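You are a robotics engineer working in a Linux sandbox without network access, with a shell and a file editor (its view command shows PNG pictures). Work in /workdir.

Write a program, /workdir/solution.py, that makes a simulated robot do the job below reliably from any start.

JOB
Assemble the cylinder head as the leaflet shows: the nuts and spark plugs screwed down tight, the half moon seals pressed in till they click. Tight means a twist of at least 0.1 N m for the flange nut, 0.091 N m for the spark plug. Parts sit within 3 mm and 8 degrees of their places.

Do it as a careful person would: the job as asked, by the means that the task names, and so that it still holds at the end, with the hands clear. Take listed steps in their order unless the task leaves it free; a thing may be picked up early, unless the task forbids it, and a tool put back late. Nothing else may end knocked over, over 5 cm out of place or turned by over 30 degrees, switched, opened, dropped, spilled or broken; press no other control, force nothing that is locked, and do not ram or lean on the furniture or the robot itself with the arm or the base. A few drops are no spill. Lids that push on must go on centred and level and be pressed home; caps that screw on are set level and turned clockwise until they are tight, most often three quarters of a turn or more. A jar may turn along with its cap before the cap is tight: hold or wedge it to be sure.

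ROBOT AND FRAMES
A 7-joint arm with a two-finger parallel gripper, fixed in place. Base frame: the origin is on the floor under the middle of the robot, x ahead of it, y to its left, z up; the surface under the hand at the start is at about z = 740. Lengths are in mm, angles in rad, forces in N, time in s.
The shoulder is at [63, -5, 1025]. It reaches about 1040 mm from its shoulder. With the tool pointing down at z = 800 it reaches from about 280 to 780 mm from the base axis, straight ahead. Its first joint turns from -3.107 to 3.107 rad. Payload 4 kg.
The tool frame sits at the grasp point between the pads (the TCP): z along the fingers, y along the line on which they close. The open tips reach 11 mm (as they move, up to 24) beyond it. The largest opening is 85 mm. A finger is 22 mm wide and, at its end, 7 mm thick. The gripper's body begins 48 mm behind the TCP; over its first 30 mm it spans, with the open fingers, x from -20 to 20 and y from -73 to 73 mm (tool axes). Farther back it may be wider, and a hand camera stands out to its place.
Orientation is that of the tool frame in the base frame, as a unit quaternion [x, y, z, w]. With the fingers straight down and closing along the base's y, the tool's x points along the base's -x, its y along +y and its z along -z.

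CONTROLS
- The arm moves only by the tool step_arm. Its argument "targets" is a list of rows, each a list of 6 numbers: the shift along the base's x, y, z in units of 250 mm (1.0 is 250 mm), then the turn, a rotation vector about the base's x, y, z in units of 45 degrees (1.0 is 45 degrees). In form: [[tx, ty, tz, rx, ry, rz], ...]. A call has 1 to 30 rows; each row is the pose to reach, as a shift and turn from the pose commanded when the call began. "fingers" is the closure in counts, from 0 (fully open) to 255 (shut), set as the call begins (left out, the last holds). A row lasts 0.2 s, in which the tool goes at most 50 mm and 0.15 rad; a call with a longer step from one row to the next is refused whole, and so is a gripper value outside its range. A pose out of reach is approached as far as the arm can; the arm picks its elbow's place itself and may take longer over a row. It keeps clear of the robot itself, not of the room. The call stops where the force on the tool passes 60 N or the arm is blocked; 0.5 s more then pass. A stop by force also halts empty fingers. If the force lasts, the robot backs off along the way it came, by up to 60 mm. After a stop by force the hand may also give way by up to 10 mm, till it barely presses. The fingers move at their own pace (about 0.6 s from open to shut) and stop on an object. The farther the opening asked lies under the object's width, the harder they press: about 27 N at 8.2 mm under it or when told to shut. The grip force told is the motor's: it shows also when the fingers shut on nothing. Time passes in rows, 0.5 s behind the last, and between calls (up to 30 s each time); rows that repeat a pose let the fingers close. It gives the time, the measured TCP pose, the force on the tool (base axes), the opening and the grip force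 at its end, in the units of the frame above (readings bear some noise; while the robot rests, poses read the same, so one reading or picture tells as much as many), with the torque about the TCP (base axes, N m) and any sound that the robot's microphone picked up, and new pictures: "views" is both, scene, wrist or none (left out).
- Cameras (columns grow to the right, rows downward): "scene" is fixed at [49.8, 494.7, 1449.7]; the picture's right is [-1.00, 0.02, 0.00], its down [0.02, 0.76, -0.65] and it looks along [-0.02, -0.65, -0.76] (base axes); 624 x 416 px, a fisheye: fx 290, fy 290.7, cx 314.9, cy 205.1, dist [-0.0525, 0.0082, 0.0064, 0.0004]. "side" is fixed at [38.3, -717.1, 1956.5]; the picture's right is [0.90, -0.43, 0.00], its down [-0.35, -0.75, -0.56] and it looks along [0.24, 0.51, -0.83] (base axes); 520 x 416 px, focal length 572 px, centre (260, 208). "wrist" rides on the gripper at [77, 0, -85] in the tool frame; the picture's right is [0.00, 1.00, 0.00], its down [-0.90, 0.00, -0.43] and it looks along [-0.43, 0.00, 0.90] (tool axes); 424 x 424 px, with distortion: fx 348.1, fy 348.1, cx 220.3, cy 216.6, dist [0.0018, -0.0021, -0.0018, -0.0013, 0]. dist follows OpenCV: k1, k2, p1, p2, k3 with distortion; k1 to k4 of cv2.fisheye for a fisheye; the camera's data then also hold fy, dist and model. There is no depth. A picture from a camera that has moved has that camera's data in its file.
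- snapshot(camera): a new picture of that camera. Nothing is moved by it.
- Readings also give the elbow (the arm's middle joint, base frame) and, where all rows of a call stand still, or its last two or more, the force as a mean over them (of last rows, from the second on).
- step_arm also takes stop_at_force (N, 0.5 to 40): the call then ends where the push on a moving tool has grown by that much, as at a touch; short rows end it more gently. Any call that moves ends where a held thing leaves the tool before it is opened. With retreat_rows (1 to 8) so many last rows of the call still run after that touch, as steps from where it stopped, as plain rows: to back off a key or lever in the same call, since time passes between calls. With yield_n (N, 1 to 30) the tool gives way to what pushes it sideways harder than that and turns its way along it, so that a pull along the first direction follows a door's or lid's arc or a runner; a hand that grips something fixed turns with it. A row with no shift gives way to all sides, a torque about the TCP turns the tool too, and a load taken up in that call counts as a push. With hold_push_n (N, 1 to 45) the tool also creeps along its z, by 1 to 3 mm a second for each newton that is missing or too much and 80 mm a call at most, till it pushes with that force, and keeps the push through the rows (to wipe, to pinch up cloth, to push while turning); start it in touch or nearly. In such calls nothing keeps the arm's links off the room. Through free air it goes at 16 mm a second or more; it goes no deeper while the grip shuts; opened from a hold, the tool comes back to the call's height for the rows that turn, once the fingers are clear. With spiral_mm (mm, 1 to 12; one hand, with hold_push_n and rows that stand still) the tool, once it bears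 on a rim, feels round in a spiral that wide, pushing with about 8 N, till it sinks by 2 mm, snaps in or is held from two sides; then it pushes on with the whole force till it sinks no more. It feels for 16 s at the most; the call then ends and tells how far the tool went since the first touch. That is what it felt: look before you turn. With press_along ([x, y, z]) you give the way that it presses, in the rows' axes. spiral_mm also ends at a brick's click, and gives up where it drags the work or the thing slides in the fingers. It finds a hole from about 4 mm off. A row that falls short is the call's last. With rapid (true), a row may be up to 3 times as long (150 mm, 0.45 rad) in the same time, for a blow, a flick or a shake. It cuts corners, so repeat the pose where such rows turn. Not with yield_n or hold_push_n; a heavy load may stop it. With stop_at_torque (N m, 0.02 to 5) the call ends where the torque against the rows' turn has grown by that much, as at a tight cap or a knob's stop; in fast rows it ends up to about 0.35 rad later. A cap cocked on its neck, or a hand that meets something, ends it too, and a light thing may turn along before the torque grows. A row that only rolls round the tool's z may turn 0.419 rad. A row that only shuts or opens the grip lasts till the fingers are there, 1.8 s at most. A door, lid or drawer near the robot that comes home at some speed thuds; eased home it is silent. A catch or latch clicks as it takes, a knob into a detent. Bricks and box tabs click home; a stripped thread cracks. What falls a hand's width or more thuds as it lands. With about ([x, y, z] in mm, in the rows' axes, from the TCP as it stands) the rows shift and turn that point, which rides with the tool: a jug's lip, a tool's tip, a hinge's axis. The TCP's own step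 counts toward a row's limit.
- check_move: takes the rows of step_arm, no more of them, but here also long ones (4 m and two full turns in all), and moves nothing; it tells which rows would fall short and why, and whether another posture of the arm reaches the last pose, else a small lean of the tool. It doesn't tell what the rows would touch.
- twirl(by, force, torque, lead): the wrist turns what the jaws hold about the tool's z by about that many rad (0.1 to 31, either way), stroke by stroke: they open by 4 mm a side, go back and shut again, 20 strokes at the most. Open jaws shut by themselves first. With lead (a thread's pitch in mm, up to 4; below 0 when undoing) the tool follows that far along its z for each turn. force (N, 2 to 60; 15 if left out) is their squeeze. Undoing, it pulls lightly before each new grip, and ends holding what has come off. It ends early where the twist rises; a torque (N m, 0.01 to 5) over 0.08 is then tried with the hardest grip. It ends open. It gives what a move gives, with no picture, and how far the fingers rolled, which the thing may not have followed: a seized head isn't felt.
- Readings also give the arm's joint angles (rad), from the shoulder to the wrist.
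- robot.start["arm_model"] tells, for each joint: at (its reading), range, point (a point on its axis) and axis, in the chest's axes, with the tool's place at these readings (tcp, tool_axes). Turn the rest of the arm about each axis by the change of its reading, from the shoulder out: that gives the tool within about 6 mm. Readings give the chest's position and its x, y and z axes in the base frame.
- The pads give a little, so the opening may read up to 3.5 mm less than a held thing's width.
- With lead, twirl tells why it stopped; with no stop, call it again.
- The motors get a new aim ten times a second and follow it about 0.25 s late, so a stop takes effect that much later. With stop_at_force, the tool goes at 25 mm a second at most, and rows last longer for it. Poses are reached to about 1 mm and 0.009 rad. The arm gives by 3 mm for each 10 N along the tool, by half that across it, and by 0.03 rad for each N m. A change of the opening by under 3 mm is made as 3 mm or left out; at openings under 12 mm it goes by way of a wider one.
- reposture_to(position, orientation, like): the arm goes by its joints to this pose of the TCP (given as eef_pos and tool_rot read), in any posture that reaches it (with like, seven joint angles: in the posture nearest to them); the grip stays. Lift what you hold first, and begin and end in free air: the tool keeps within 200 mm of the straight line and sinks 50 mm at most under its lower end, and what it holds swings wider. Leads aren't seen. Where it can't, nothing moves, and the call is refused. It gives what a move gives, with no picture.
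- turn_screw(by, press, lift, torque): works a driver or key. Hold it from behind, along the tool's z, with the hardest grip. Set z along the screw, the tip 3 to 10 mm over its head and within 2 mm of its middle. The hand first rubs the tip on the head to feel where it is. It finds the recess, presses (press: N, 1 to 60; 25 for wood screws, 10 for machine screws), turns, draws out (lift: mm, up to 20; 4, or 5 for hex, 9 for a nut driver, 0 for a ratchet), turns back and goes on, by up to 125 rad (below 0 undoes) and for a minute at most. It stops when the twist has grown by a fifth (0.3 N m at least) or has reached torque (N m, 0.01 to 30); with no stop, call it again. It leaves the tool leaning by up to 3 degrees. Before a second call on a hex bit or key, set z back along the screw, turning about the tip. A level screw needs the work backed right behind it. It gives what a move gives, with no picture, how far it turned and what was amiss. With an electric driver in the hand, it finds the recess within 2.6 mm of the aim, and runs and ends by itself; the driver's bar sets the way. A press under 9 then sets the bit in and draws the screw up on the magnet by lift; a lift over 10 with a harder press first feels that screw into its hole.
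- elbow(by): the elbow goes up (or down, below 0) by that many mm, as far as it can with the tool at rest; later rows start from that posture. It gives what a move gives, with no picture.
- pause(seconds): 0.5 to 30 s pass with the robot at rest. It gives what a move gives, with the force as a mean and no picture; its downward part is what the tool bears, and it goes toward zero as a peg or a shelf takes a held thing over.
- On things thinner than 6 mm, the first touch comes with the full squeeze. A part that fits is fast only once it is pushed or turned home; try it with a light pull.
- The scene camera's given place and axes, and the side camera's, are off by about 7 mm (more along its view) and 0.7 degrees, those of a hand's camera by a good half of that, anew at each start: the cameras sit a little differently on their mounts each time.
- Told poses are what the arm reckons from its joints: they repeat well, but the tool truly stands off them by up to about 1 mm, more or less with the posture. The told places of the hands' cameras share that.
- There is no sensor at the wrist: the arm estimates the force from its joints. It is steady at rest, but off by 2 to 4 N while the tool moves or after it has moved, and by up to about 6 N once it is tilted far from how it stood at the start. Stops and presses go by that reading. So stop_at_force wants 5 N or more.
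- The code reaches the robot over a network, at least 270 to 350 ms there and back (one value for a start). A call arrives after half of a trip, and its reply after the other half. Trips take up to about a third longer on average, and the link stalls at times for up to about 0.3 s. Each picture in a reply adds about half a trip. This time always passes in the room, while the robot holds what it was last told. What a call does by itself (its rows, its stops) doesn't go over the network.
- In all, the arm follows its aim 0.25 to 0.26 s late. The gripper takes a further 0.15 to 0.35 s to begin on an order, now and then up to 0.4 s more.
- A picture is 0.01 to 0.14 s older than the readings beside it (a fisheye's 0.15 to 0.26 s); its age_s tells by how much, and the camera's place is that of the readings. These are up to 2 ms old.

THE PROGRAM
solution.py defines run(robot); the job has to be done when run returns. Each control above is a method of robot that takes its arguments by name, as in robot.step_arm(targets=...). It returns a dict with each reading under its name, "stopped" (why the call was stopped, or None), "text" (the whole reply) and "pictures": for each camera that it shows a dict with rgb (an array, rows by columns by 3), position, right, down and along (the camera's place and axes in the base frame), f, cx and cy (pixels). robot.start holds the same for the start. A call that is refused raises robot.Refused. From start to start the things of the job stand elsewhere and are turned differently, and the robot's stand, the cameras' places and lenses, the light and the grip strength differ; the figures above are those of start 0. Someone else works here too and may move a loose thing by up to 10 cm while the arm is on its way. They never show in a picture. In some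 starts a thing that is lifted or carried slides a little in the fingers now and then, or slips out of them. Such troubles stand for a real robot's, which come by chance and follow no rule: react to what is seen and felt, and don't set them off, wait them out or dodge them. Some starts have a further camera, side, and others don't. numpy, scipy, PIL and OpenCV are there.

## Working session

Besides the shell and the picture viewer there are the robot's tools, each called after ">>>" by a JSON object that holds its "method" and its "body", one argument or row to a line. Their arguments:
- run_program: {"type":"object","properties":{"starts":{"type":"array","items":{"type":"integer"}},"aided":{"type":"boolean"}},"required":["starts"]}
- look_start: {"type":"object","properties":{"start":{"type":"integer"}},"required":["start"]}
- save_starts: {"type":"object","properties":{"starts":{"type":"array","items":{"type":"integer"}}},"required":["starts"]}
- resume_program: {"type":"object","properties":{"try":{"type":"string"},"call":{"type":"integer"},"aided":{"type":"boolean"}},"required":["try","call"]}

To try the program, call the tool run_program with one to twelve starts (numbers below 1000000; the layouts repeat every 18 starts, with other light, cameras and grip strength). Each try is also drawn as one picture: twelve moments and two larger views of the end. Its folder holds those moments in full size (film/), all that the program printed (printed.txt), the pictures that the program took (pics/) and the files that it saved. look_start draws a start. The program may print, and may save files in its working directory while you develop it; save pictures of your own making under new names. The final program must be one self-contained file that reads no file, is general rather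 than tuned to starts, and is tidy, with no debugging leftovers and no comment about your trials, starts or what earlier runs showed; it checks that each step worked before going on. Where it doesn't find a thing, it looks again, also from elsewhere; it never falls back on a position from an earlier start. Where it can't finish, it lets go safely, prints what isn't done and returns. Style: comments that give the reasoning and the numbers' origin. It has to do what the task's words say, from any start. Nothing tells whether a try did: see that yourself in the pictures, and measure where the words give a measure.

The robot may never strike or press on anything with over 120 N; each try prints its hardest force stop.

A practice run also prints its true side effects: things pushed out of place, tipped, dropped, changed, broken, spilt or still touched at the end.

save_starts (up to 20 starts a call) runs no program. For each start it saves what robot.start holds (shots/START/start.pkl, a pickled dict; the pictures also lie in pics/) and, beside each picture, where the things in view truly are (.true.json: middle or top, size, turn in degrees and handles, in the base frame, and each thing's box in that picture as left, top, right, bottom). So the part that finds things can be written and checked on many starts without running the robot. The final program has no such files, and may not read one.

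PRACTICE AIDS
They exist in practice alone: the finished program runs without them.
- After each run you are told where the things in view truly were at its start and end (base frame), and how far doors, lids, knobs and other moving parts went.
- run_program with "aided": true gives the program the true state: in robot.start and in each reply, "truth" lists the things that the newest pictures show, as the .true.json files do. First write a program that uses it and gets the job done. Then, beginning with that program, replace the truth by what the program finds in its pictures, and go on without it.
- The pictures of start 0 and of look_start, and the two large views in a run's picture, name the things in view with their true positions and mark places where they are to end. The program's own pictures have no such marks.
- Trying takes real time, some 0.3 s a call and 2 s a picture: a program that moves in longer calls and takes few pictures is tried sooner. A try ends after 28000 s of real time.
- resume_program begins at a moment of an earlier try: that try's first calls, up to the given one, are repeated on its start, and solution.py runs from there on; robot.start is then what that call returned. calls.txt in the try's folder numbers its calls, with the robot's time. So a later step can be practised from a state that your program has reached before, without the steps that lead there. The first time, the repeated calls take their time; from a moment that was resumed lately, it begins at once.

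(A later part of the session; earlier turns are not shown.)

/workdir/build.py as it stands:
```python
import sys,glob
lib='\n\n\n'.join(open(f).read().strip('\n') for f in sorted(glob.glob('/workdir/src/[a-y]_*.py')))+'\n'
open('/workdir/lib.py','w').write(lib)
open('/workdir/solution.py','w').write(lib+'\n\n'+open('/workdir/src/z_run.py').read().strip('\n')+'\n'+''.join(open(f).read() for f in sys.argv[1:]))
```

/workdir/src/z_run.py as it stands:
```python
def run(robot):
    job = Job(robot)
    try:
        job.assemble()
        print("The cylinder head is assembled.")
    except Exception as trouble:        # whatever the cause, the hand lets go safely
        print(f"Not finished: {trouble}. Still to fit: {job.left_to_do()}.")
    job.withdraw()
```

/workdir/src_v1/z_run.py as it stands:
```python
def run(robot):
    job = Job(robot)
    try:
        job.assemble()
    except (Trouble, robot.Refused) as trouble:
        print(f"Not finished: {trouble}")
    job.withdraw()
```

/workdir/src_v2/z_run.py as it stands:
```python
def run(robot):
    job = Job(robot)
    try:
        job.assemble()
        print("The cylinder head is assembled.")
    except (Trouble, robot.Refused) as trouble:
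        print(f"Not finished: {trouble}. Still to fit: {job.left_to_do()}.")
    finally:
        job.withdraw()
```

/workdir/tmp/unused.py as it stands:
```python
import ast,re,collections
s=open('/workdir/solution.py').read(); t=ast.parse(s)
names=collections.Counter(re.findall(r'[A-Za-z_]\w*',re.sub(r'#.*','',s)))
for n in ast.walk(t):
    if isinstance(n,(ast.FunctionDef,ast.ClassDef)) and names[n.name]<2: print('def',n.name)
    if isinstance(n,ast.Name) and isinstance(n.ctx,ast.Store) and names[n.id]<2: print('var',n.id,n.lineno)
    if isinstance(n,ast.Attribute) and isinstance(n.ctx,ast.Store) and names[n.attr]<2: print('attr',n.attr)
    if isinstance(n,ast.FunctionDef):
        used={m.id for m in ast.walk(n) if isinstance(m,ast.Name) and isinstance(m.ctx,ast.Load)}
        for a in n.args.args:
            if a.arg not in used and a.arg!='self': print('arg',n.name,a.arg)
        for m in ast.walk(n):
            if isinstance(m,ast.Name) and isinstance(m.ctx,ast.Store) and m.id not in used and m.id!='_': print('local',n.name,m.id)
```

```bash
cd /workdir && ./py build.py && wc -l solution.py && awk 'length>120' solution.py | wc -l && ./py tmp/unused.py; ls src; ls runs | tail -8
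```

```text
2131 solution.py
0
def run
a_geom.py
b_models.py
c_vision.py
d_arm.py
e_scene.py
f_plan.py
g_job.py
z_run.py
052_start1024
052_start1025
053_start217
053_start218
053_start219
053_start220
053_start221
053_start222
```

```bash
cd /workdir && sed -n 1,520p solution.py
```

```text
"""Assembles the cylinder head: tappets, camshaft, bearing caps, flange nuts, half moon seals, spark plugs.

Everything is found with the hand camera, by fitting the edges of solid models to its pictures. A survey maps the
bench and calibrates the camera on the head. Then, for each part in the leaflet's order, the robot measures it from
close by, picks it (first standing it up elsewhere if it lies wrong), feels it into its seat, fastens it and looks
whether it is there. Whatever goes wrong, it looks afresh and goes on from what it sees.
"""
import collections
import functools
import itertools

import cv2
import numpy as np
from scipy.spatial import ConvexHull
from scipy.spatial.transform import Rotation, Slerp

# ---------------------------------------------------------------- geometry
# Lengths in mm, angles in rad. A pose is a 4 x 4 matrix in the base frame.

X, Y, Z = np.eye(3)
rad = np.radians
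norm = np.linalg.norm
TABLE = 740.0                   # height of the bench, from the task


class Trouble(Exception):
    """A step did not work; the caller may look again and retry."""


class Stuck(Exception):
    """There is nothing left to try."""


def unit(v):
    v = np.asarray(v, float)
    return v / (norm(v, axis=-1, keepdims=True) + 1e-12)


def wrap(a):
    return (a + np.pi) % (2 * np.pi) - np.pi


def rot(v):
    return Rotation.from_rotvec(v).as_matrix()


def rotvec(R):
    return Rotation.from_matrix(R[:3, :3]).as_rotvec()


def angle(a, b):
    return float(np.arccos(np.clip(unit(a) @ unit(b), -1, 1)))


def align(a, b):
    """The shortest turn that takes direction a to direction b."""
    return rot(unit(np.cross(a, b)) * angle(a, b))


def pose(p=(0, 0, 0), R=np.eye(3)):
    T = np.eye(4)
    T[:3, :3], T[:3, 3] = R, p
    return T


def turn(v):
    return pose(R=rot(v))


def inv(T):
    return pose(-T[:3, :3].T @ T[:3, 3], T[:3, :3].T)


def apply(T, P):
    return np.asarray(P, float) @ T[:3, :3].T + T[:3, 3]


def shifted(T, d):
    return pose(T[:3, 3] + d, T[:3, :3])


def backed(T, d):
    """A tool pose drawn back by d along its fingers."""
    return shifted(T, -d * T[:3, 2])


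def nudged(T, x):
    """T shifted by x[:3] and turned by x[3:6], both in its own axes."""
    return T @ pose(x[:3], rot(x[3:6]))


def levelled(T, z):
    """T stood upright at the height z."""
    return pose((*T[:2, 3], z), align(T[:3, 2], Z) @ T[:3, :3])


def heading(yaw, pitch=0.0, roll=0.0):
    """Tool axes with the fingers down and the hand camera looking towards yaw.

    pitch leans the fingers that way too (it lifts the camera), roll leans them sideways."""
    return rot(Z * yaw) @ rot(-Y * pitch) @ rot(X * roll) @ np.diag([-1.0, 1, -1])


def resampled(corners, step):
    """Points along a chain of corners, a step apart at the most."""
    return np.vstack([corners[0]] + [np.linspace(a, b, int(norm(b - a) / step) + 2)[1:]
                                     for a, b in zip(corners, corners[1:])])


def box(xs, ys, zs):
    return np.array(list(itertools.product(xs, ys, zs)), float)


def ring(centre, r, n, u=X, v=Y, start=0.0, end=2 * np.pi):
    t = np.linspace(start, end, n, endpoint=end - start < 6.28)[:, None]
    return np.asarray(centre, float) + r * (np.cos(t) * u + np.sin(t) * v)


def drum(a, b, r, n=12):
    """The corners of an n-sided cylinder from a to b."""
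    R = align(Z, np.subtract(b, a))
    return np.vstack([ring(c, r, n, R[:, 0], R[:, 1]) for c in (a, b)])


class Body:
    """A solid made of convex pieces, each given by its corners."""

    def __init__(self, pieces):
        self.pieces = pieces
        planes, points = [], []
        for corners in pieces:
            hull = ConvexHull(corners)
            faces = hull.equations
            planes.append(faces[np.unique(faces.round(3), axis=0, return_index=True)[1]])
            # Points along the creases stand for the piece when two bodies are tested for contact.
            for i, k in zip(*np.nonzero(hull.neighbors > np.arange(len(faces))[:, None])):
                if faces[i, :3] @ faces[hull.neighbors[i, k], :3] < 0.99:
                    a, b = corners[np.delete(hull.simplices[i], k)]
                    points.append(np.linspace(a, b, 2 + int(np.sqrt(norm(b - a)) * 0.7)))
        self.planes = np.vstack(planes)
        self.firsts = np.cumsum([0] + [len(p) for p in planes[:-1]])
        self.points = np.unique(np.vstack(points).round(2), axis=0)
        self.radius = norm(self.points, axis=1).max()

    def gap(self, P):
        """Distance from each point to the body (a lower bound; below 0 inside)."""
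        return np.maximum.reduceat(self.planes[:, :3] @ P.T + self.planes[:, 3:], self.firsts).min(0)

    def lowest(self, T):
        """The height of the body's lowest point at the pose T."""
        return (self.points @ T[2, :3]).min() + T[2, 3]

    def hides(self, P, eye, skin=0.4):
        """Whether the body, less its skin, lies between each point and the eye."""
        at_point = self.planes[:, :3] @ P.T + self.planes[:, 3:] + skin
        slope = self.planes[:, :3] @ (eye - P).T
        cross = -at_point / np.where(abs(slope) < 1e-9, 1e-9, slope)
        enter = np.maximum.reduceat(np.where(slope < 0, cross, 0), self.firsts)
        leave = np.minimum.reduceat(np.where(slope >= 0, cross, 1), self.firsts)
        return (np.maximum(enter, 0) < np.minimum(leave, 1)).any(0)


# ---------------------------------------------------------------- the things
# All sizes were measured with the hand camera. Edges are rows of a point and a direction.

def line(a, b, step=2.0):
    a, b = np.array(a, float), np.array(b, float)
    n = max(1, round(norm(b - a) / step))
    return np.c_[a + (b - a) * (np.arange(n)[:, None] + 0.5) / n, np.tile(unit(b - a), (n, 1))]


def chain(corners, step=2.0, closed=False):
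    corners = list(corners) + list(corners[:1]) * closed
    return np.vstack([line(a, b, step) for a, b in zip(corners, corners[1:])])


def arc(centre, r, step=2.0, u=X, v=Y, start=0.0, end=2 * np.pi):
    n = max(3, round(r * (end - start) / step))
    t = start + (end - start) * (np.arange(n)[:, None] + 0.5) / n
    return np.c_[centre + r * (np.cos(t) * u + np.sin(t) * v), np.cos(t) * v - np.sin(t) * u]


def frame(xs, ys, z, step):
    return chain(box(xs, ys, [z])[[0, 1, 3, 2]], step, closed=True)


def hexagon(flats, low, high, step):
    """The body and the edges of a hex whose flats face the y axis."""
    bottom, top = (ring(Z * z, flats / np.sqrt(3), 6) for z in (low, high))
    edges = [chain(top, step, True)] + [line(a, b, step) for a, b in zip(bottom, top)]
    return np.vstack([bottom, top]), np.vstack(edges)


class Shape:
    """A kind of thing: its body, its sharp edges, and its round stretches (a, b, r), whose outline moves with the eye.

    rests lists the ways it can lie, each as a tilt (rotation vector) and the turn after which it looks the same
    (both in degrees); spindle is the axis about which it is roundest and the number of turns about it that
    look unlike at a glance; colour is how it stands out from the wood."""

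    def __init__(self, name, pieces, edges, rounds=(), step=2.0, rests=(), spindle=(Z, 1), colour="grey"):
        self.name, self.body, self.sharp, self.colour = name, Body(pieces), np.vstack(edges), colour
        self.rests, self.spindle = [(rot(rad(tilt)), rad(period)) for tilt, period in rests], spindle
        self.axes = np.vstack([np.zeros((0, 7))] + [
            np.insert(line(a, b, step), 6, r, axis=1) for a, b, r in rounds])

    def edges(self, eye):
        """The edges that the shape does not itself hide from the eye (all in its own frame)."""
        centre, along, r = self.axes[:, :3], self.axes[:, 3:6], self.axes[:, 6:]
        side = unit(np.cross(along, eye - centre)) * r
        E = np.vstack([self.sharp, np.c_[centre + side, along], np.c_[centre - side, along]])
        return E[~self.body.hides(E[:, :3], eye)]


SIDES = (-1, 1)
# The head's frame lies on the bench below the middle of the camshaft, x along it, the plugs' shelf on -y.
RIM, FLOOR, SHELF, BOSS_TOP, STUD_TOP = 98.0, 73.0, 44.8, 65.3, 124.5
BORES = [(x, 0.0) for x in (-103.2, -46.8, 46.8, 103.2)]
TOWERS = [(-75.0, 0.0), (75.0, 0.0)]
STUDS = [(x, y) for x, _ in TOWERS for y in (-25.0, 25.0)]
NOTCHES = [(-151.0, 0.0), (151.0, 0.0)]
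BOSSES = [(-60.0, -85.9), (60.0, -85.9)]


def head_shape():
    pieces = [box((-158, 158), (-103.5, 56.5), (0, SHELF)), box((-155, 155), (-52.6, 52.6), (0, FLOOR))]
    edges = [chain([(-158, -53, SHELF), (-158, -103.5, SHELF), (158, -103.5, SHELF), (158, -53, SHELF)], 7),
             frame((-4, 4), (-31.7, 31.7), FLOOR, 4)]
    for s in SIDES:
        pieces += [box((-155, 155), (s * 46.2, s * 52.6), (FLOOR, RIM)),
                   box((s * 146.8, s * 155), (-52, 52), (FLOOR, RIM - 14.2)),
                   box((s * 66, s * 84), (-34, 34), (FLOOR, RIM - 10.3))]
        for x, y in ((155.1, 52.6), (146.8, 46.2)):
            edges += [chain([(-x, s * 14.2, RIM), (-x, s * y, RIM), (x, s * y, RIM), (x, s * 14.2, RIM)], 7),
                      arc((s * x, 0, RIM), 14.2, 5, Y, -Z, 0, np.pi)]
        edges += [arc((s * x, 0, RIM), 10.3, 5, Y, -Z, 0, np.pi) for x in (66, 84)]
        for k in SIDES:
            pieces += [box((s * 146.8, s * 155), (k * 14.2, k * 52), (FLOOR, RIM)),
                       box((s * 66, s * 84), (k * 10.3, k * 34), (FLOOR, RIM))]
            edges.append(frame((s * 66, s * 84), (k * 10.3, k * 34), RIM, 4.5))
    pieces += [drum((*p, RIM), (*p, STUD_TOP), 4, 6) for p in STUDS]
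    pieces += [drum((*p, SHELF), (*p, BOSS_TOP), 14.1, 8) for p in BOSSES]
    edges += [arc((*p, FLOOR), 14.5, 3.5) for p in BORES] + [arc((*p, STUD_TOP), 3.6, 3) for p in STUDS]
    edges += [arc((*p, BOSS_TOP), r, 3.5) for p in BOSSES for r in (6.1, 14.1)]
    return Shape("cylinder head", pieces, edges, [((*p, RIM), (*p, STUD_TOP), 3.8) for p in STUDS], 5)


# Each part's frame lies at the middle of its bounds, with z up as it is fitted.
def tappet_shape():
    rims = [(Z * s * z, r) for s in SIDES for z, r in ((12, 13.1), (11, 14))]       # both ends are chamfered alike
    return Shape("tappet", [drum(Z * -11.7, Z * 11.7, 14, 16)], [arc(*rim, 2.5) for rim in rims],
                 [(Z * -11, Z * 11, 14)], 5, rests=[(X * 0, 1), (X * 90, 180)])


def camshaft_shape():
    def lobe(x, nose):
        """A base circle of 13 mm and a nose of 5 mm, 14 mm apart; their tangents meet them at 0.96 rad."""
        return np.vstack([ring(X * x, 13, 12, nose, Z, 0.96, 2 * np.pi - 0.96),
                          ring(X * x + 14 * nose, 5, 5, nose, Z, -0.96, 0.96)])

    pieces, edges, rounds = [drum(X * -3, X * 3, 28.5), drum(X * -120, X * 120, 9.3, 8)], [], []
    for s in SIDES:
        edges += [arc(X * s * x, r, 4, Y, Z) for x, r in ((3, 27.5), (63, 10), (87, 10), (120, 9))]
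        rounds += [(X * s * a, X * s * b, r)
                   for a, b, r in ((3, 41, 9), (53, 63, 9), (63, 87, 10), (87, 97, 9), (109, 120, 9))]
        for ends, nose in (((41, 53), Y * s), ((97, 109), -Y * s)):
            faces = [lobe(s * x, nose) for x in ends]
            pieces.append(np.vstack(faces))
            edges += [chain(face, 4, True) for face in faces]
    return Shape("camshaft", pieces, edges, rounds, 4, spindle=(X, 1))


def cap_shape():
    pieces, edges = [box((-9, 9), (-11, 11), (1.3, 9))], [frame((-9, 9), (-34, 34), 9, 2.5)]
    for s in SIDES:
        pieces.append(box((-9, 9), (s * 10.3, s * 34), (-9, 9)))
        edges += [frame((-9, 9), (s * 10.3, s * 34), -9, 2.5), arc((s * 9, 0, -9), 10.3, 2, Y, Z, 0, np.pi)]
        edges += [arc((0, s * 25, k * 9), 4.5, 1.5) for k in SIDES]
        edges += [line((k * 9, s * 34, -9), (k * 9, s * 34, 9), 2.5) for k in SIDES]
    return Shape("bearing cap", pieces, edges, rests=[(X * 0, 180), (Y * 90, 360), (Y * 180, 180), (X * 11, 360)],
                 spindle=(Y, 16))


def nut_shape():
    hex_body, hex_edges = hexagon(13, -3.5, 5.5, 1.5)
    edges = [hex_edges, arc(Z * -5.5, 8.5, 1.5), arc(Z * -3.5, 8.5, 2.5)] + [arc(Z * s * 5.5, 4.2, 1) for s in SIDES]
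    return Shape("flange nut", [hex_body, drum(Z * -5.5, Z * -3.5, 8.5)], edges, colour="brass",
                 rests=[(X * 0, 60), (X * 180, 60), (X * 100, 360), (X * 40, 360)])


def seal_shape():
    def half(xs, r):
        return np.vstack([ring((x, 0, 8.7), r, 9, Y, -Z, 0, np.pi) for x in xs])

    pieces, edges = [half((-4.4, 4.4), 14.2)], []
    for s in SIDES:
        pieces.append(half((s * 4.4, s * 7.5), 17.4))
        outline = [(7.5, -17.4), (7.5, 17.4), (4.4, 17.4), (4.4, 14.2), (-4.4, 14.2), (-4.4, 17.4), (-7.5, 17.4)]
        edges += [chain([(s * x, s * y, 8.7) for x, y in outline], 1.5),
                  arc((s * 7.5, 0, 8.7), 17.4, 1.5, Y, -Z, 0, np.pi),
                  arc((s * 4.4, 0, 8.7), 17.4, 3, Y, -Z, 0, np.pi)]
    return Shape("half moon seal", pieces, edges, colour="black", spindle=(X, 18),
                 rests=[(X * 0, 180), (X * 180, 180), (Y * 90, 360), (X * 20, 360), (X * 40, 360), (X * 65, 360)])


def plug_shape():
    hex_body, hex_edges = hexagon(16, -16, -6, 2)
    rounds = [(Z * 27, Z * 34.5, 3), (Z * -6, Z * 25, 5.3), (Z * -34.5, Z * -21.5, 6)]
    pieces = [hex_body, drum(Z * -21.5, Z * -16, 8.3, 8)] + [drum(*r, 8) for r in rounds]
    edges = [hex_edges, arc(Z * 34.5, 3, 1.5), arc(Z * 27, 3, 1.5), arc(Z * -6, 5.3), arc(Z * -21.5, 8.3, 3),
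             arc(Z * -34.5, 6, 3)]
    return Shape("spark plug", pieces, edges, rounds, rests=[(X * 0, 60), (X * 92, 360)])


HEAD, TAPPET, CAMSHAFT, CAP = head_shape(), tappet_shape(), camshaft_shape(), cap_shape()
NUT, SEAL, PLUG = nut_shape(), seal_shape(), plug_shape()
# Bodies have no holes, so here a part may seem to reach into the head: in the bores and plug holes, round the studs.
SOCKETS = Body([drum((*p, FLOOR - 13), (*p, FLOOR + 1), 16.5) for p in BORES]
               + [drum((*p, BOSS_TOP - 14), (*p, BOSS_TOP + 1), 8) for p in BOSSES]
               + [drum((*p, RIM), (*p, STUD_TOP + 1), 5) for p in STUDS])

# The leaflet leans back from its front edge on a foot plate. The boards lie under the parts at the start:
# one with a block for the plugs and two cradles, one with two saddles for the camshaft.
LEAFLET = Shape("leaflet", [np.vstack([box((-210, 210), (-1, 191), (0, 3)), box((-210, 210), (148, 153), [265])])],
                [frame((-210, 210), (-1, 191), 3, 12),
                 chain([(-210, -1, 3), (-210, 148, 265), (210, 148, 265), (210, -1, 3)], 12)])
PLUG_BOARD = Shape("plugs' board", [box((-85, 85), (-140, 140), (0, 9)), box((-85, 85), (-140, -80), (0, 21))]
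                   + [box((s * 31, s * 39), (76, 124), (0, 28)) for s in SIDES],
                   [frame((-85, 85), (-80, 140), 8, 8), frame((-85, 85), (-140, -80), 21, 8)])
CAM_BOARD = Shape("camshaft's board", [box((-140, 140), (-150, 40), (0, 9))]
                  + [box((s * 69, s * 81), (-19, 19), (0, 41)) for s in SIDES],
                  [frame((-140, 140), (-149.5, 40), 8, 8)])

STROKE = 85.3                   # the jaws' largest opening


def tip_reach(width):
    """How far the finger tips stand beyond the TCP: 11 mm when open, up to 24 on their 57.5 mm links."""
    return np.sqrt(57.5 ** 2 - (37 - (STROKE - width) / 2) ** 2) - 33


@functools.lru_cache(maxsize=None)
def fingers(width):
    """The pads and their linkage in the tool frame, at an opening in whole mm."""
    tip, h = tip_reach(width), width / 2
    pieces = []
    for s in SIDES:
        pieces += [box((-11, 11), (s * h, s * (h + 7.5)), (tip - 38, tip)),
                   np.vstack([box((-8, 8), (s * (h + 7), s * (h + 9)), [tip - 17]),
                              box((-14, 14), (s * (h + 7), s * (h + 31)), [tip - 40])]),
                   np.vstack([box((-20, 20), (s * h, s * (h + 31)), [tip - 40]),
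                              box((-20, 20), (0, s * max(h + 31, 64)), (-62, -95))])]
    return Body(pieces)


# The gripper's body, the hand camera, a box opposite it, the arm's own camera and its wrist.
PALM = Body([box((-20, 20), (-42, 42), (-48, -78)), drum(Z * -76, Z * -145, 1) * [39, 44, 1],
             box((30, 103), (-23, 23), (-125, -76)), box((-53, -30), (-25, 25), (-130, -75)),
             box((30, 90), (-47, 47), (-175, -145)), drum(Z * -140, Z * -310, 48)])


# ---------------------------------------------------------------- seeing

def told_pose(picture):
    u, _, v = np.linalg.svd(np.array([picture["right"], picture["down"], picture["along"]]).T)
    return pose(picture["position"], u @ v)


class Mount:
    """The hand camera: where it sits on the tool, as told and as calibrated, and how the bench looks to it."""

    def __init__(self, tool, picture):
        self.told = self.T = inv(tool) @ told_pose(picture)
        self.wood = None

    def learn_wood(self, views):
        """The wood is the warmer of the two big classes of pixels; the other is all that is grey."""
        tints = np.hstack([np.array(view.tints)[:, view.rgb[..., 0] > 60][:, ::7] for view in views])
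        split = np.median(tints[0])
        for _ in range(20):
            split = (np.median(tints[0, tints[0] >= split]) + np.median(tints[0, tints[0] <= split])) / 2
        self.wood = np.median(tints[:, tints[0] >= split], 1)


class View:
    """A picture from the hand camera."""

    def __init__(self, picture, tool, width, mount):
        self.rgb, self.mount, self.fingers = picture["rgb"], mount, fingers(min(85, round(width)))
        # The picture's axes are told with more digits than the tool's.
        self.tool = pose(tool[:3, 3], told_pose(picture)[:3, :3] @ mount.told[:3, :3].T)
        self.focal = np.array([picture["f"], picture.get("fy", picture["f"])])
        self.centre = np.array([picture["cx"], picture["cy"]])
        self.dist = np.array(picture.get("dist", np.zeros(5)), float)
        self.size = np.array(self.rgb.shape[1::-1])
        # In logarithms a contrast is the same in light and in shade; 25 counts keep the grain in the dark down.
        self.image = np.log(cv2.GaussianBlur(self.rgb.astype(np.float32), (0, 0), 0.6) + 25)

    @property
    def T(self):
        return self.tool @ self.mount.T

    def tints(self):
        """Warmth (red over blue), yellowness and brightness, as logarithms; the first two ignore shadows."""
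        r, g, b = np.log(cv2.GaussianBlur(self.rgb.astype(np.float32), (0, 0), 0.8) + 6).transpose(2, 0, 1)
        return r - b, 2 * g - r - b, g

    def colours(self):
        """From 0 to 1, how much each pixel is wood, and how much more grey, brass, red or black than the wood near it.

        Grey things are 0.3 to 0.6 less warm than the wood, brass is 0.3 to 0.7 yellower, rubber 0.7 and more darker.
        The floor can be as warm as the wood, but is far darker."""
        usual = self.mount.wood
        wood = ((abs(self.tints[0] - usual[0]) < 0.2) & (self.tints[2] > usual[2] - 0.7)).astype(np.float32)
        share = cv2.blur(wood, (91, 91)) + 0.01
        warm, yellow, bright = (tint - (cv2.blur(tint * wood, (91, 91)) + 0.01 * np.float32(level)) / share
                                for tint, level in zip(self.tints, usual))
        grey = np.clip(-warm / 0.2 - 0.5, 0, 1)
        return {"wood": wood, "grey": grey, "brass": np.clip(yellow / 0.2 - 0.5, 0, 1) * np.clip(warm / 0.2 + 1, 0, 1),
                "red": (warm > 0.3) & (yellow < -0.15),
                "black": np.clip(-bright / 0.4 - 1, 0, 1) * np.maximum(grey, np.clip(-bright / 0.4 - 3, 0, 1))}

    def edge_maps(self):
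        """For 8 directions of the normal, how clear an edge each pixel has (0 to 255)."""
        gx, gy = (cv2.Sobel(self.image, -1, dx, 1 - dx, scale=1 / 8) for dx in (1, 0))
        a, b = (gx * gx - gy * gy).sum(2), 2 * (gx * gy).sum(2)
        across = [np.maximum(a * np.cos(t) + b * np.sin(t), 0) for t in np.arange(8) * np.pi / 4]
        return np.stack([255 * g / (g + FAINT ** 2) for g in across], -1).astype(np.uint8)

    def silhouette(self, things):
        """The pixels that the things (body, pose) cover."""
        mask = np.zeros(self.rgb.shape[:2], np.uint8)
        for body, T in things:
            for corners in body.pieces:
                p = apply(inv(self.T) @ T, corners)
                front, back = p[p[:, 2] > 15], p[p[:, 2] <= 15, None]       # it is cut off 15 mm before the lens
                cuts = back + (front - back) * (15 - back[..., 2:]) / (front - back)[..., 2:]
                p = np.vstack([front, *cuts])
                if len(front):
                    uv = p[:, :2] / p[:, 2:] * self.focal + self.centre
                    cv2.fillConvexPoly(mask, cv2.convexHull((uv * 8).astype(np.int32)), 1, shift=3)
        return mask

    def scale(self, p):
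        """Pixels per mm at a point."""
        return self.focal[0] / max(apply(inv(self.T), p)[2], 30)

    def pixels(self, p):
        """Where points in the camera's own frame show."""
        x, y = np.moveaxis(np.clip(p[..., :2] / np.maximum(p[..., 2:], 1), -2, 2), -1, 0)
        k1, k2, p1, p2, k3 = self.dist
        r2 = x * x + y * y
        gain = 1 + r2 * (k1 + r2 * (k2 + r2 * k3))
        return np.stack([x * gain + 2 * p1 * x * y + p2 * (r2 + 2 * x * x),
                         y * gain + 2 * p2 * x * y + p1 * (r2 + 2 * y * y)], -1) * self.focal + self.centre

    def project(self, P):
        return self.pixels(apply(inv(self.T), P))

    def ground(self, uv, z):
        """The point at height z that shows at each pixel."""
        K = np.array([[self.focal[0], 0, self.centre[0]], [0, self.focal[1], self.centre[1]], [0, 0, 1]])
        flat = cv2.undistortPoints(np.asarray(uv, float).reshape(-1, 1, 2), K, self.dist)[:, 0]
        rays = np.c_[flat, np.ones(len(flat))] @ self.T[:3, :3].T
        points = self.T[:3, 3] + rays * (z - self.T[2, 3]) / np.minimum(rays[:, 2:], -0.05)
        return points.reshape(*np.shape(uv)[:-1], 3)

    def shows(self, P, blockers=(), margin=4):
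        """Whether each point lies in the picture, and not behind the fingers or a blocker (body, pose)."""
        uv = self.project(P)
        seen = (uv > margin).all(1) & (uv < self.size - 1 - margin).all(1)
        for body, T in [(self.fingers, self.tool), *blockers]:
            if seen.any():
                back = inv(T)
                seen[seen] = ~body.hides(apply(back, P[seen]), apply(back, self.T[:3, 3]),
                                         -1.0 if body is self.fingers else 0.8)
        return seen

    def outline(self, shape, T, blockers=(), tweak=np.zeros(6)):
        """The visible edges of a shape at T: points in the camera's frame, their pixels, their normals there."""
        local = inv(nudged(self.T, tweak)) @ T
        E = shape.edges(inv(local)[:3, 3])
        E = E[self.shows(apply(T, E[:, :3]), blockers)]
        p = apply(local, E[:, :3])
        uv = self.pixels(p)
        along = (self.pixels(p + E[:, 3:] @ local[:3, :3].T * 0.1) - uv) * p[:, 2:] / self.focal * 10
        keep = norm(along, axis=1) > 0.25       # an edge seen end-on has no direction
        return p[keep], uv[keep], unit(along[keep]) @ [[0, 1], [-1, 0]]

    def edge_near(self, uv, normals, reach):
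        """The offset along each normal to the likeliest edge within reach (px), and that edge's contrast."""
        s = np.arange(-reach - 1, reach + 1.01, 0.5)
        spots = (uv[:, None, None] + s[:, None, None] * normals[:, None, None]
                 + np.array([[-1], [0], [1]]) * (normals @ [[0, 1], [-1, 0]])[:, None, None])
        spots = spots.reshape(len(uv), -1, 2).astype(np.float32)
        profile = cv2.remap(self.image, spots, None, cv2.INTER_CUBIC, borderMode=cv2.BORDER_REPLICATE)
        profile = profile.reshape(len(uv), len(s), 3, 3).mean(2)
        slope, s = norm(profile[:, 2:] - profile[:, :-2], axis=2), s[1:-1]
        peaks = (slope[:, 1:-1] >= slope[:, 2:]) & (slope[:, 1:-1] > slope[:, :-2])
        merit = peaks * np.sqrt(slope[:, 1:-1]) * np.exp(-(s[1:-1] / reach) ** 2)
        i, rows = merit.argmax(1) + 1, np.arange(len(uv))
        a, b, c = slope[rows, i - 1], slope[rows, i], slope[rows, i + 1]
        offset = s[i] + np.clip(0.25 * (a - c) / np.minimum(a - 2 * b + c, -1e-6), -0.5, 0.5)
        return offset, peaks.any(1) * b * b / (b * b + FAINT ** 2)


FAINT = 0.07                    # an edge of this slope (per px, in log colour) counts half; wood grain has less
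VIEW_SPREAD = [0.25] * 3 + [0.0007] * 3     # how far the camera stands off the arm's reckoning from pose to pose
MOUNT_SPREAD = [4.0, 4.0, 7.0] + [0.008] * 3    # the task's figures for the told mount: more along its view
LYING = [5, 5, 3, 0.08, 0.08, 0.3]          # the doubts about a first guess: shift, then turn
TUMBLED = [8, 8, 8, 0.25, 0.25, 0.25]
LEVEL = [30, 30, 30, 0.002, 0.002, 0.5]
STANDING = [30, 30, 0.3, 0.0005, 0.0005, 0.5]


class Fit:
    """A shape's pose T, moved until its edges lie on the pictures' edges.
```

```bash
cd /workdir && cat src/f_plan.py
```

```text
# ---------------------------------------------------------------- planning

FAR = 40.0                      # gaps wider than this don't matter
HOVER = 45.0                    # the hand comes in along its fingers from this far back
SNUG = 1.2                      # the least room for a finger: the arm is true to about 1 mm

# jaws: the ways to pinch the part, each an axis, the width along it and a point between the pads; the first is
#       the one for fitting, with the finger tips at the height tips
# turns: how many turns about its z leave the part the same
# entry: how far above its seat the part first meets the head
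Handling = collections.namedtuple("Handling", "jaws tips turns entry")
HANDLING = {
    TAPPET: Handling([(Y, 28, Z * 0), (Z, 24, Z * 0)], 3, 24, 12),
    CAMSHAFT: Handling([(X, 6, Z * 20)], 12, 2, 28),
    CAP: Handling([(Y, 68, Z * 0), (X, 18, Z * 2), (Z, 18, Y * 21)], -6, 2, STUD_TOP - RIM),
    NUT: Handling([(Y, 13, Z * 1), (Z, 11, Z * 0)], -2, 6, 8.5),
    SEAL: Handling([(X, 15, Z * 1), (Y, 34.8, Z * 8.2), (Z, 17.4, Z * 0)], -2, 2, 18),
    PLUG: Handling([(Y, 10.6, Z * 10), (Y, 17.5, Z * -10), (Z, 69, Z * 0)], -2, 12, 12.8),
}
HOLDERS = {board: Body(board.body.pieces[1:]) for board in BOARDS}

# T is the tool's pose for the grip, g the part's pose in the tool frame once it is held; the jaws stand at
# opening before and after; cost ranks the grips.
Grip = collections.namedtuple("Grip", "T g width opening cost")
# The hand's lean, the TCP's height over the top and the part's tilt, as a part is put down.
Laying = collections.namedtuple("Laying", "cost lean height tilt")


def variants(shape):
    n = HANDLING[shape].turns
    return [turn(Z * 2 * np.pi * k / n) for k in range(n)]


def tool_at(tips, y, z, width):
    return pose(tips - z * tip_reach(width), np.column_stack([np.cross(y, z), y, z]))


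def grips_at(part, T, width, cost, wider=0):
    """The grip with 5 mm of play on each side, and with 3 for tight places; none if the arm can't get there."""
    cost += strain(T)
    wider = max(wider, 3 * (part.shape is NUT))     # for its flange
    g = inv(T) @ part.T
    if part.shape is TAPPET and g[2, 2] > 0:        # either end will do for its top
        g = g @ turn(X * np.pi)
    return [Grip(T, g, width, width + wider + play, cost + extra)
            for play, extra in ((10, 0), (6, 0.8)) if cost < np.inf]


def fitting_grips(part):
    """The grips along the part's own axis. The camshaft's gear can be taken anywhere round its rim."""
    handling = HANDLING[part.shape]
    axis, width, _ = handling.jaws[0]
    upright = tool_at(Z * handling.tips, axis, -Z, width)
    leans = rad(range(-180, 180, 15)) if part.shape is CAMSHAFT else [0]
    poses = [(part.T @ S @ turn(axis * lean) @ upright, lean) for S in variants(part.shape) for lean in leans]
    return [grip for T, lean in poses if T[2, 2] < -0.6 for grip in grips_at(part, T, width, 3 * abs(lean))]


def leaning_grips(part, askew=np.zeros(3)):
    """Grips on a part as it lies, with the hand leaning about the jaws' axis. A leaning pad reaches down only
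    with one corner, so the part is also tried off the pad's middle. With askew (a rotation vector) the hand is
    turned by that much, and the jaws turn the part after it as they shut."""
    shape, grips = part.shape, []
    floor = shape.body.lowest(part.T) + (2.7 if shape is NUT else 2)        # a nut's flange is 2 mm thick
    shallowest = -0.8 if shape is NUT and abs(part.T[2, 2]) > 0.9 else 0.5  # at a pinch, its top 4 mm will do
    # A plug that is held level by its ceramic swings down and slips out; its weight is in the hex.
    jaws = HANDLING[shape].jaws[int(shape is PLUG and abs(part.T[2, 2]) < 0.8):]
    for (axis, width, point), S in itertools.product(jaws, variants(shape)[::1 + (shape is TAPPET)]):
        p = apply(part.T @ S, point)
        turned = Thing(shape, pose(p) @ turn(askew) @ pose(-p) @ part.T)
        y = (turned.T @ S)[:3, :3] @ axis
        if abs(y[2]) > (0.55 if HANDLING[shape].turns < 12 else 0.27):
            continue
        sides = SIDES if axis is Z else [1]         # the variants reverse the other axes
        if axis is Z and S[0, 0] < 1:
            continue
        for side, lean, shift in itertools.product(sides, rad(range(-56, 57, 8)), (-7, -4, 0, 4, 7)):
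            z = rot(y * lean) @ unit(y * y[2] - Z)
            x = np.cross(y, z)
            corner = p[2] + shift * x[2] - 11 * abs(x[2]) - (width / 2 + 10) * abs(y[2])
            deepest = min(7, (corner - floor) / -z[2])
            for depth in np.arange(deepest, shallowest, -3.5):
                cost = (4 / (np.clip(depth, 0, 11 - abs(shift)) + 1) + max(0, -depth)
                        + lean ** 2 + 2 * abs(y[2]) + (axis is Z))
                grips += grips_at(turned, tool_at(p + shift * x + depth * z, side * y, z, width), width, cost,
                                  min(22, 2 * shape.body.radius - width) * norm(askew))
    return grips


def crude_grips(part):
    """Upright grips across a part from any side; the jaws turn it as they shut."""
    P, width = apply(part.T, part.shape.body.points), min(jaws[1] for jaws in HANDLING[part.shape].jaws)
    grips = []
    for y, depth, shift in itertools.product(ring(Z * 0, 1, 36), (8, 4), (-3, 0, 3)):
        span = np.ptp(P @ y)
        if span < STROKE - 12:
            T = tool_at(part.at - Z * depth + np.cross(y, Z) * shift, y, -Z, width)
            grips += grips_at(part, T, width, 6 / depth + abs(shift) / 6, span - width)
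    return grips


def clearance(things, T, width, held=None):
    """The least gap between the hand at T and the bench or the things. held is a Thing in the tool frame."""
    riders = [(fingers(min(85, round(width))), T, 0), (PALM, T, 2)]      # the palm's model is coarse
    if held:
        riders.append((held.shape.body, T @ held.T, 0))
    centres = np.array([thing.at for thing in things]).reshape(-1, 3)
    radii = np.array([thing.shape.body.radius for thing in things])
    least = FAR
    for body, A, spare in riders:
        least, back = min(least, body.lowest(A) - TABLE - spare), inv(A)
        for i in np.flatnonzero(body.gap(apply(back, centres)) - radii - spare < least):
            other, B = things[i].shape.body, back @ things[i].T
            gap = other.gap(apply(inv(B), body.points)).min()
            if gap < FAR + 20:
                least = min(least, gap - spare, body.gap(apply(B, other.points)).min() - spare)
    return least


def cheapest(options, surcharge):
    """The (cost, option) that is cheapest with its surcharge, which is slow to work out and never below 0."""
    best = np.inf, None
    for cost, option in sorted(options, key=lambda o: o[0]):
        if cost >= best[0]:
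            break
        best = min(best, (cost + surcharge(option), option), key=lambda o: o[0])
    return best


def looking(mount, target, distance, yaw, pitch):
    """The tool pose that has the target in the middle of the hand camera's picture."""
    R = heading(yaw, pitch)
    return pose(target - R @ (mount.T[:3, 3] + distance * mount.T[:3, 2]), R)


def azimuth(p):
    return np.arctan2(p[1] - SHOULDER[1], p[0] - SHOULDER[0])


class Planner:
    """Chooses views, grips and ways that the arm can reach and that touch nothing known."""

    def __init__(self, scene, mount):
        self.scene, self.mount = scene, mount
        self.shunned = []           # places that turned out to be no good for putting a part down

    def route(self, arm, T, width, held):
        """Up, across and down, as low as is clear. Nothing overhangs, so only the way across is checked. Longer
        ways pass over the head's height wherever it is, since someone may have moved it."""
        things = self.scene.things()
        hanging = max(25, apply(held.T, held.shape.body.points)[:, 2].max()) if held else 25
        heights = [TABLE + STUD_TOP + hanging + extra for extra in (25, 60, 110, 170, 240)]
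        if norm(T[:3, 3] - arm.T[:3, 3]) < 120:
            heights[:0] = [0, max(T[2, 3], arm.T[2, 3]) + 20]
        for over in heights:
            legs = arm.legs(T, over, 30 if held else 44)
            margin = min(18, clearance(things, T, width, held) - 1) if over == 0 else 18
            for across in (self.detours(legs[1]) if held and held.shape is not CAMSHAFT else []) + [legs[1]]:
                if all(clearance(things, P, width, held) > margin for P in across):
                    # The arm cuts a corner unless the pose there is repeated.
                    return [P for leg in (legs[0], across, legs[2]) for P in leg + leg[-1:]]
        raise Trouble("there is no free way")

    def detours(self, path):
        """Up to three safer ways to carry a part than this path, by one or two points 40 mm off the cam box.
        Little that falls into that box can be got out again, and nothing that falls off the bench."""
        def risk(points):
            p = apply(inv(H), points)
            danger = np.maximum(np.min([175 - abs(p[:, 0]), 72 - abs(p[:, 1])], 0) / 20,
                                1 - self.scene.plan.inside(points) / 120).clip(0, 1)
            return norm(np.diff(points, axis=0), axis=1) @ (1 + 10 * danger[1:])

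        H, given = self.scene.head.T, np.array([P[:3, 3] for P in path])
        x, y, z = apply(inv(H), given[-1])
        stops = apply(H, np.vstack([box((-195, x, 195), (-95, 95), [z]), box((-195, 195), [y], [z])]))
        ways = [np.array([given[0], *via, given[-1]]) for n in (1, 2) for via in itertools.permutations(stops, n)]
        found = []
        for way in sorted(ways, key=lambda way: risk(resampled(way, 10)))[:3]:
            if risk(resampled(way, 10)) < 0.85 * risk(resampled(given, 10)):
                points = resampled(way, min(30, norm(np.diff(way, axis=0), axis=1).sum() / len(path)))
                turns = Slerp(np.linspace(0, 1, len(path)), Rotation.from_matrix([P[:3, :3] for P in path]))
                found.append([pose(*P) for P in zip(points, turns(np.linspace(0, 1, len(points))).as_matrix())])
        return [way for way in found if all(strain(P) < np.inf for P in way)]

    def vantages(self, target, distance, width, held=None, but=(), turn_by=0.0):
        """Two tool poses from which the camera sees the target, if it can with 40 degrees between the views."""
        things = self.scene.things()
        blockers = solids(self.scene.things(but))
        P = target + box(*[(-8, 8)] * 2, [6])
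        options = []
        for more, yaw, pitch in itertools.product((0, 50, 110), turn_by + rad(range(0, 360, 30)),
                                                  rad([12, 0, -15, -35, -50])):
            T = looking(self.mount, target, distance + more, yaw, pitch)
            if strain(T) < np.inf:
                options.append((strain(T) + more / 60 + 0.5 * abs(pitch), T))

        def hindrance(T):
            eye = (T @ self.mount.T)[:3, 3]
            if clearance(things, T, width, held) < 20:
                return np.inf
            return 5 * np.any([body.hides(apply(inv(B), P), apply(inv(B), eye), 1) for body, B in blockers], 0).mean()

        _, first = cheapest(options, hindrance)
        if first is None:
            raise Trouble("there is nowhere to look from")
        sight = first[:3, :3] @ self.mount.T[:3, 2]
        _, second = cheapest([(cost + 6 * max(0, 0.7 - angle(T[:3, :3] @ self.mount.T[:3, 2], sight)), T)
                              for cost, T in options], hindrance)
        return [first, second]

    def effort(self, T, grip, but=()):
        """The cost of working the jaws at T and of the way there along the fingers; inf if that won't go."""
        things = self.scene.things(but)
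        cost = max(strain(T), strain(backed(T, HOVER)), strain(shifted(T, Z * 25)))
        if cost == np.inf or any(clearance(things, T, width) < SNUG for width in (grip.opening, grip.width)):
            return np.inf
        room = min(clearance(things, backed(T, d), grip.opening) for d in (3.5, 15, 30, HOVER))
        return cost + 0.4 * max(0, 6 - room) if room > SNUG else np.inf

    def placing(self, shape, seat, grip):
        """The cost of the best way to set a part on its seat with this grip, and the seat turned that way.
        A loose thing that seems to bar every way may not be there; the way down is felt."""
        def effort(turned):
            T = self.scene.head.T @ turned @ inv(grip.g)
            cost = self.effort(T, grip)
            return cost if cost < np.inf else 10 + self.effort(T, grip, self.scene.loose)

        return cheapest([(0, seat @ S) for S in variants(shape)], effort)

    def direct(self, part, seat, usable):
        """The grip with which a part can go straight to its seat, or None. A nut has to be truly in line with the
        hand, which is sure only if it stood level."""
        if part.shape is NUT and angle(part.T[:3, 2], Z) > 0.05:
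            return None

        def surcharge(grip):
            cost = self.effort(grip.T, grip, [part])
            # Grips along the part's axis are all alike at the seat.
            return cost + self.placing(part.shape, seat, grip)[0] if cost < np.inf and grip.g[2, 2] > -0.99 else cost

        return cheapest([(grip.cost, grip) for grip in fitting_grips(part) if usable(grip)], surcharge)[1]

    def restaging(self, part, usable):
        """The grip for bringing a part to a better place, and more upright if it isn't; None if there is none.
        Square grips are tried first, then ever more askew ones. A nut can be taken at any turn about its axis."""
        def rounds():
            if part.shape is CAMSHAFT:
                yield fitting_grips(part)
                return
            spin = part.T[:3, 2] if part.shape is NUT else Z
            twists = [spin * a for a in rad([-20, -10, 10, 20] + [-30, 30] * (part.shape is NUT))]
            tilts = [rad(12) * side + Z * twist for side in ring(Z * 0, 1, 6) for twist in rad([-15, 0, 15])]
            for turns in ([Z * 0], twists, tilts):
                yield [grip for askew in turns for grip in leaning_grips(part, askew)]
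            yield crude_grips(part)

        for grips in rounds():
            options = [(grip.cost + self.laying(part.shape, grip).cost, grip) for grip in grips if usable(grip)]
            _, grip = cheapest(options, lambda grip: self.effort(grip.T, grip, [part]))
            if grip:
                return grip
        return None

    def dragging(self, part):
        """For a part that is too hemmed in for the jaws: the tool pose that has the shut finger tips on its top,
        and the shortest shift that takes it to where it can be gripped. None if there is no such."""
        others = self.scene.things([part])
        top = np.array([*part.at[:2], apply(part.T, part.shape.body.points)[:, 2].max()])
        for shift in np.vstack([ring(Z * 0, r, 12) for r in (12, 24, 36)]):
            halfway, moved = (Thing(part.shape, shifted(part.T, k * shift + Z)) for k in (0.5, 1))
            if max(overlap(halfway, others), overlap(moved, others)) < 1:
                poses = [tool_at(top + 3 * unit(shift), y, -Z, 0) for y in ring(Z * 0, 1, 12)]
                _, T = cheapest([(strain(T), T) for T in poses], lambda T: 0 if min(
                    clearance(others, P, 0) for P in (T, shifted(T, shift), backed(T, 20))) > SNUG else np.inf)
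                if T is not None and any(self.effort(grip.T, grip, [part]) < np.inf for grip in crude_grips(moved)):
                    return T, shift
        return None

    @staticmethod
    def laying(shape, grip):
        """The best way to let go of a part on a flat top."""
        leans = rad(np.arange(-60.0, 41, 2))
        ups = -np.column_stack([np.sin(leans), 0 * leans, np.cos(leans)])       # the vertical, in tool axes
        height = np.max([spare - (points @ ups.T).min(0) for points, spare in (
            (apply(grip.g, shape.body.points), 0), (fingers(round(grip.width)).points, 2.5), (PALM.points, 8))], 0)
        tilt = np.arccos(np.clip(ups @ grip.g[:3, 2], -1, 1))
        if shape is PLUG:       # on its 12 mm thread it stands only if it is let go upright
            tilt[tilt > 0.15] = np.pi / 2
        costs = 5 * tilt + 0.15 * (height + ups @ grip.g[:3, 3]) + leans ** 2
        i = costs.argmin()
        return Laying(costs[i], leans[i], height[i], tilt[i])

    def free_spots(self, start):
        """Flat, bare places in easy reach, well away from the bench's edge and from all things: (cost, point).
        The way from start should be short, and not lead over the open head."""
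        scene, plan = self.scene, self.scene.plan
        cells, bare = plan.cells[::6, ::6].reshape(-1, 2), plan.bare[::6, ::6].ravel()
        P = np.c_[cells, np.full(len(cells), TABLE + 12)]
        room = np.min([HOLDERS.get(thing.shape, thing.shape.body).gap(apply(inv(thing.T), P))
                       for thing in scene.things()], 0)
        r, inside, away = norm(cells - SHOULDER[:2], axis=1), plan.inside(cells), norm(P - scene.head.at, axis=1)
        costs = (np.maximum(0, abs(r - 470) - 70) / 60 + np.maximum(0, 110 - inside) / 25
                 + np.maximum(0, 70 - room) / 15 + 2 * (1 - bare) + (away / 300) ** 2)
        spots = []
        for i in np.flatnonzero((room > 35) & (inside > 50) & (bare > 0.55) & (r > 300) & (r < 640) & (away < 520)):
            heights = scene.supports(P[i], 38)
            if len(heights) == 1:
                way = np.linspace((*start[:2], P[i, 2]), P[i], 20)
                crossing = np.mean(HEAD.body.gap(apply(inv(scene.head.T), way)) < 10)
                costs[i] += norm(way[-1] - way[0]) * (1 + 5 * crossing) / 500
                costs[i] += 8 * sum(norm(cells[i] - p[:2]) < 60 for p in self.shunned)
                spots.append((costs[i], np.array([*cells[i], heights[0]])))
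        return sorted(spots, key=lambda spot: spot[0])[:25]

    def putting_down(self, shape, grip, start):
        """The tool pose in which to let go of a held part, such that it can be taken again. If it won't come to
        stand upright, it is turned so that the hand can right it next by leaning sideways, where the arm has most
        play, and towards free room."""
        _, lean, height, tilt = self.laying(shape, grip)
        things, held, options = self.scene.things(), Thing(shape, grip.g), []
        lying = tilt > rad(37)
        for (cost, spot), yaw in itertools.product(self.free_spots(start), rad(range(0, 360, 30))):
            R = heading(yaw + azimuth(spot), lean)
            T = pose(spot + Z * height - (R @ grip.g[:3, 3]) * [1, 1, 0], R)
            options.append((cost + strain(T) + 3 * lying * abs(R @ grip.g[:3, 2] @ rot(Z * azimuth(spot))[:, 0]), T))

        def surcharge(T):
            if clearance(things, shifted(T, Z * 6), grip.width, held) < 4:
                return np.inf
            part = T @ grip.g
            if lying:
                top = np.arctan2(part[1, 2], part[0, 2])
                again = 3 * (clearance(things, pose(part[:3, 3] + Z * 40, heading(top, rad(-50))), STROKE) < 5)
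            else:
                grips = fitting_grips(Thing(shape, part if shape is CAMSHAFT else levelled(part, part[2, 3])))
                again = min(6, cheapest([(g.cost, g) for g in grips], lambda g: self.effort(g.T, g))[0])
            return self.effort(T, grip) + again

        return cheapest(options, surcharge)[1]
```

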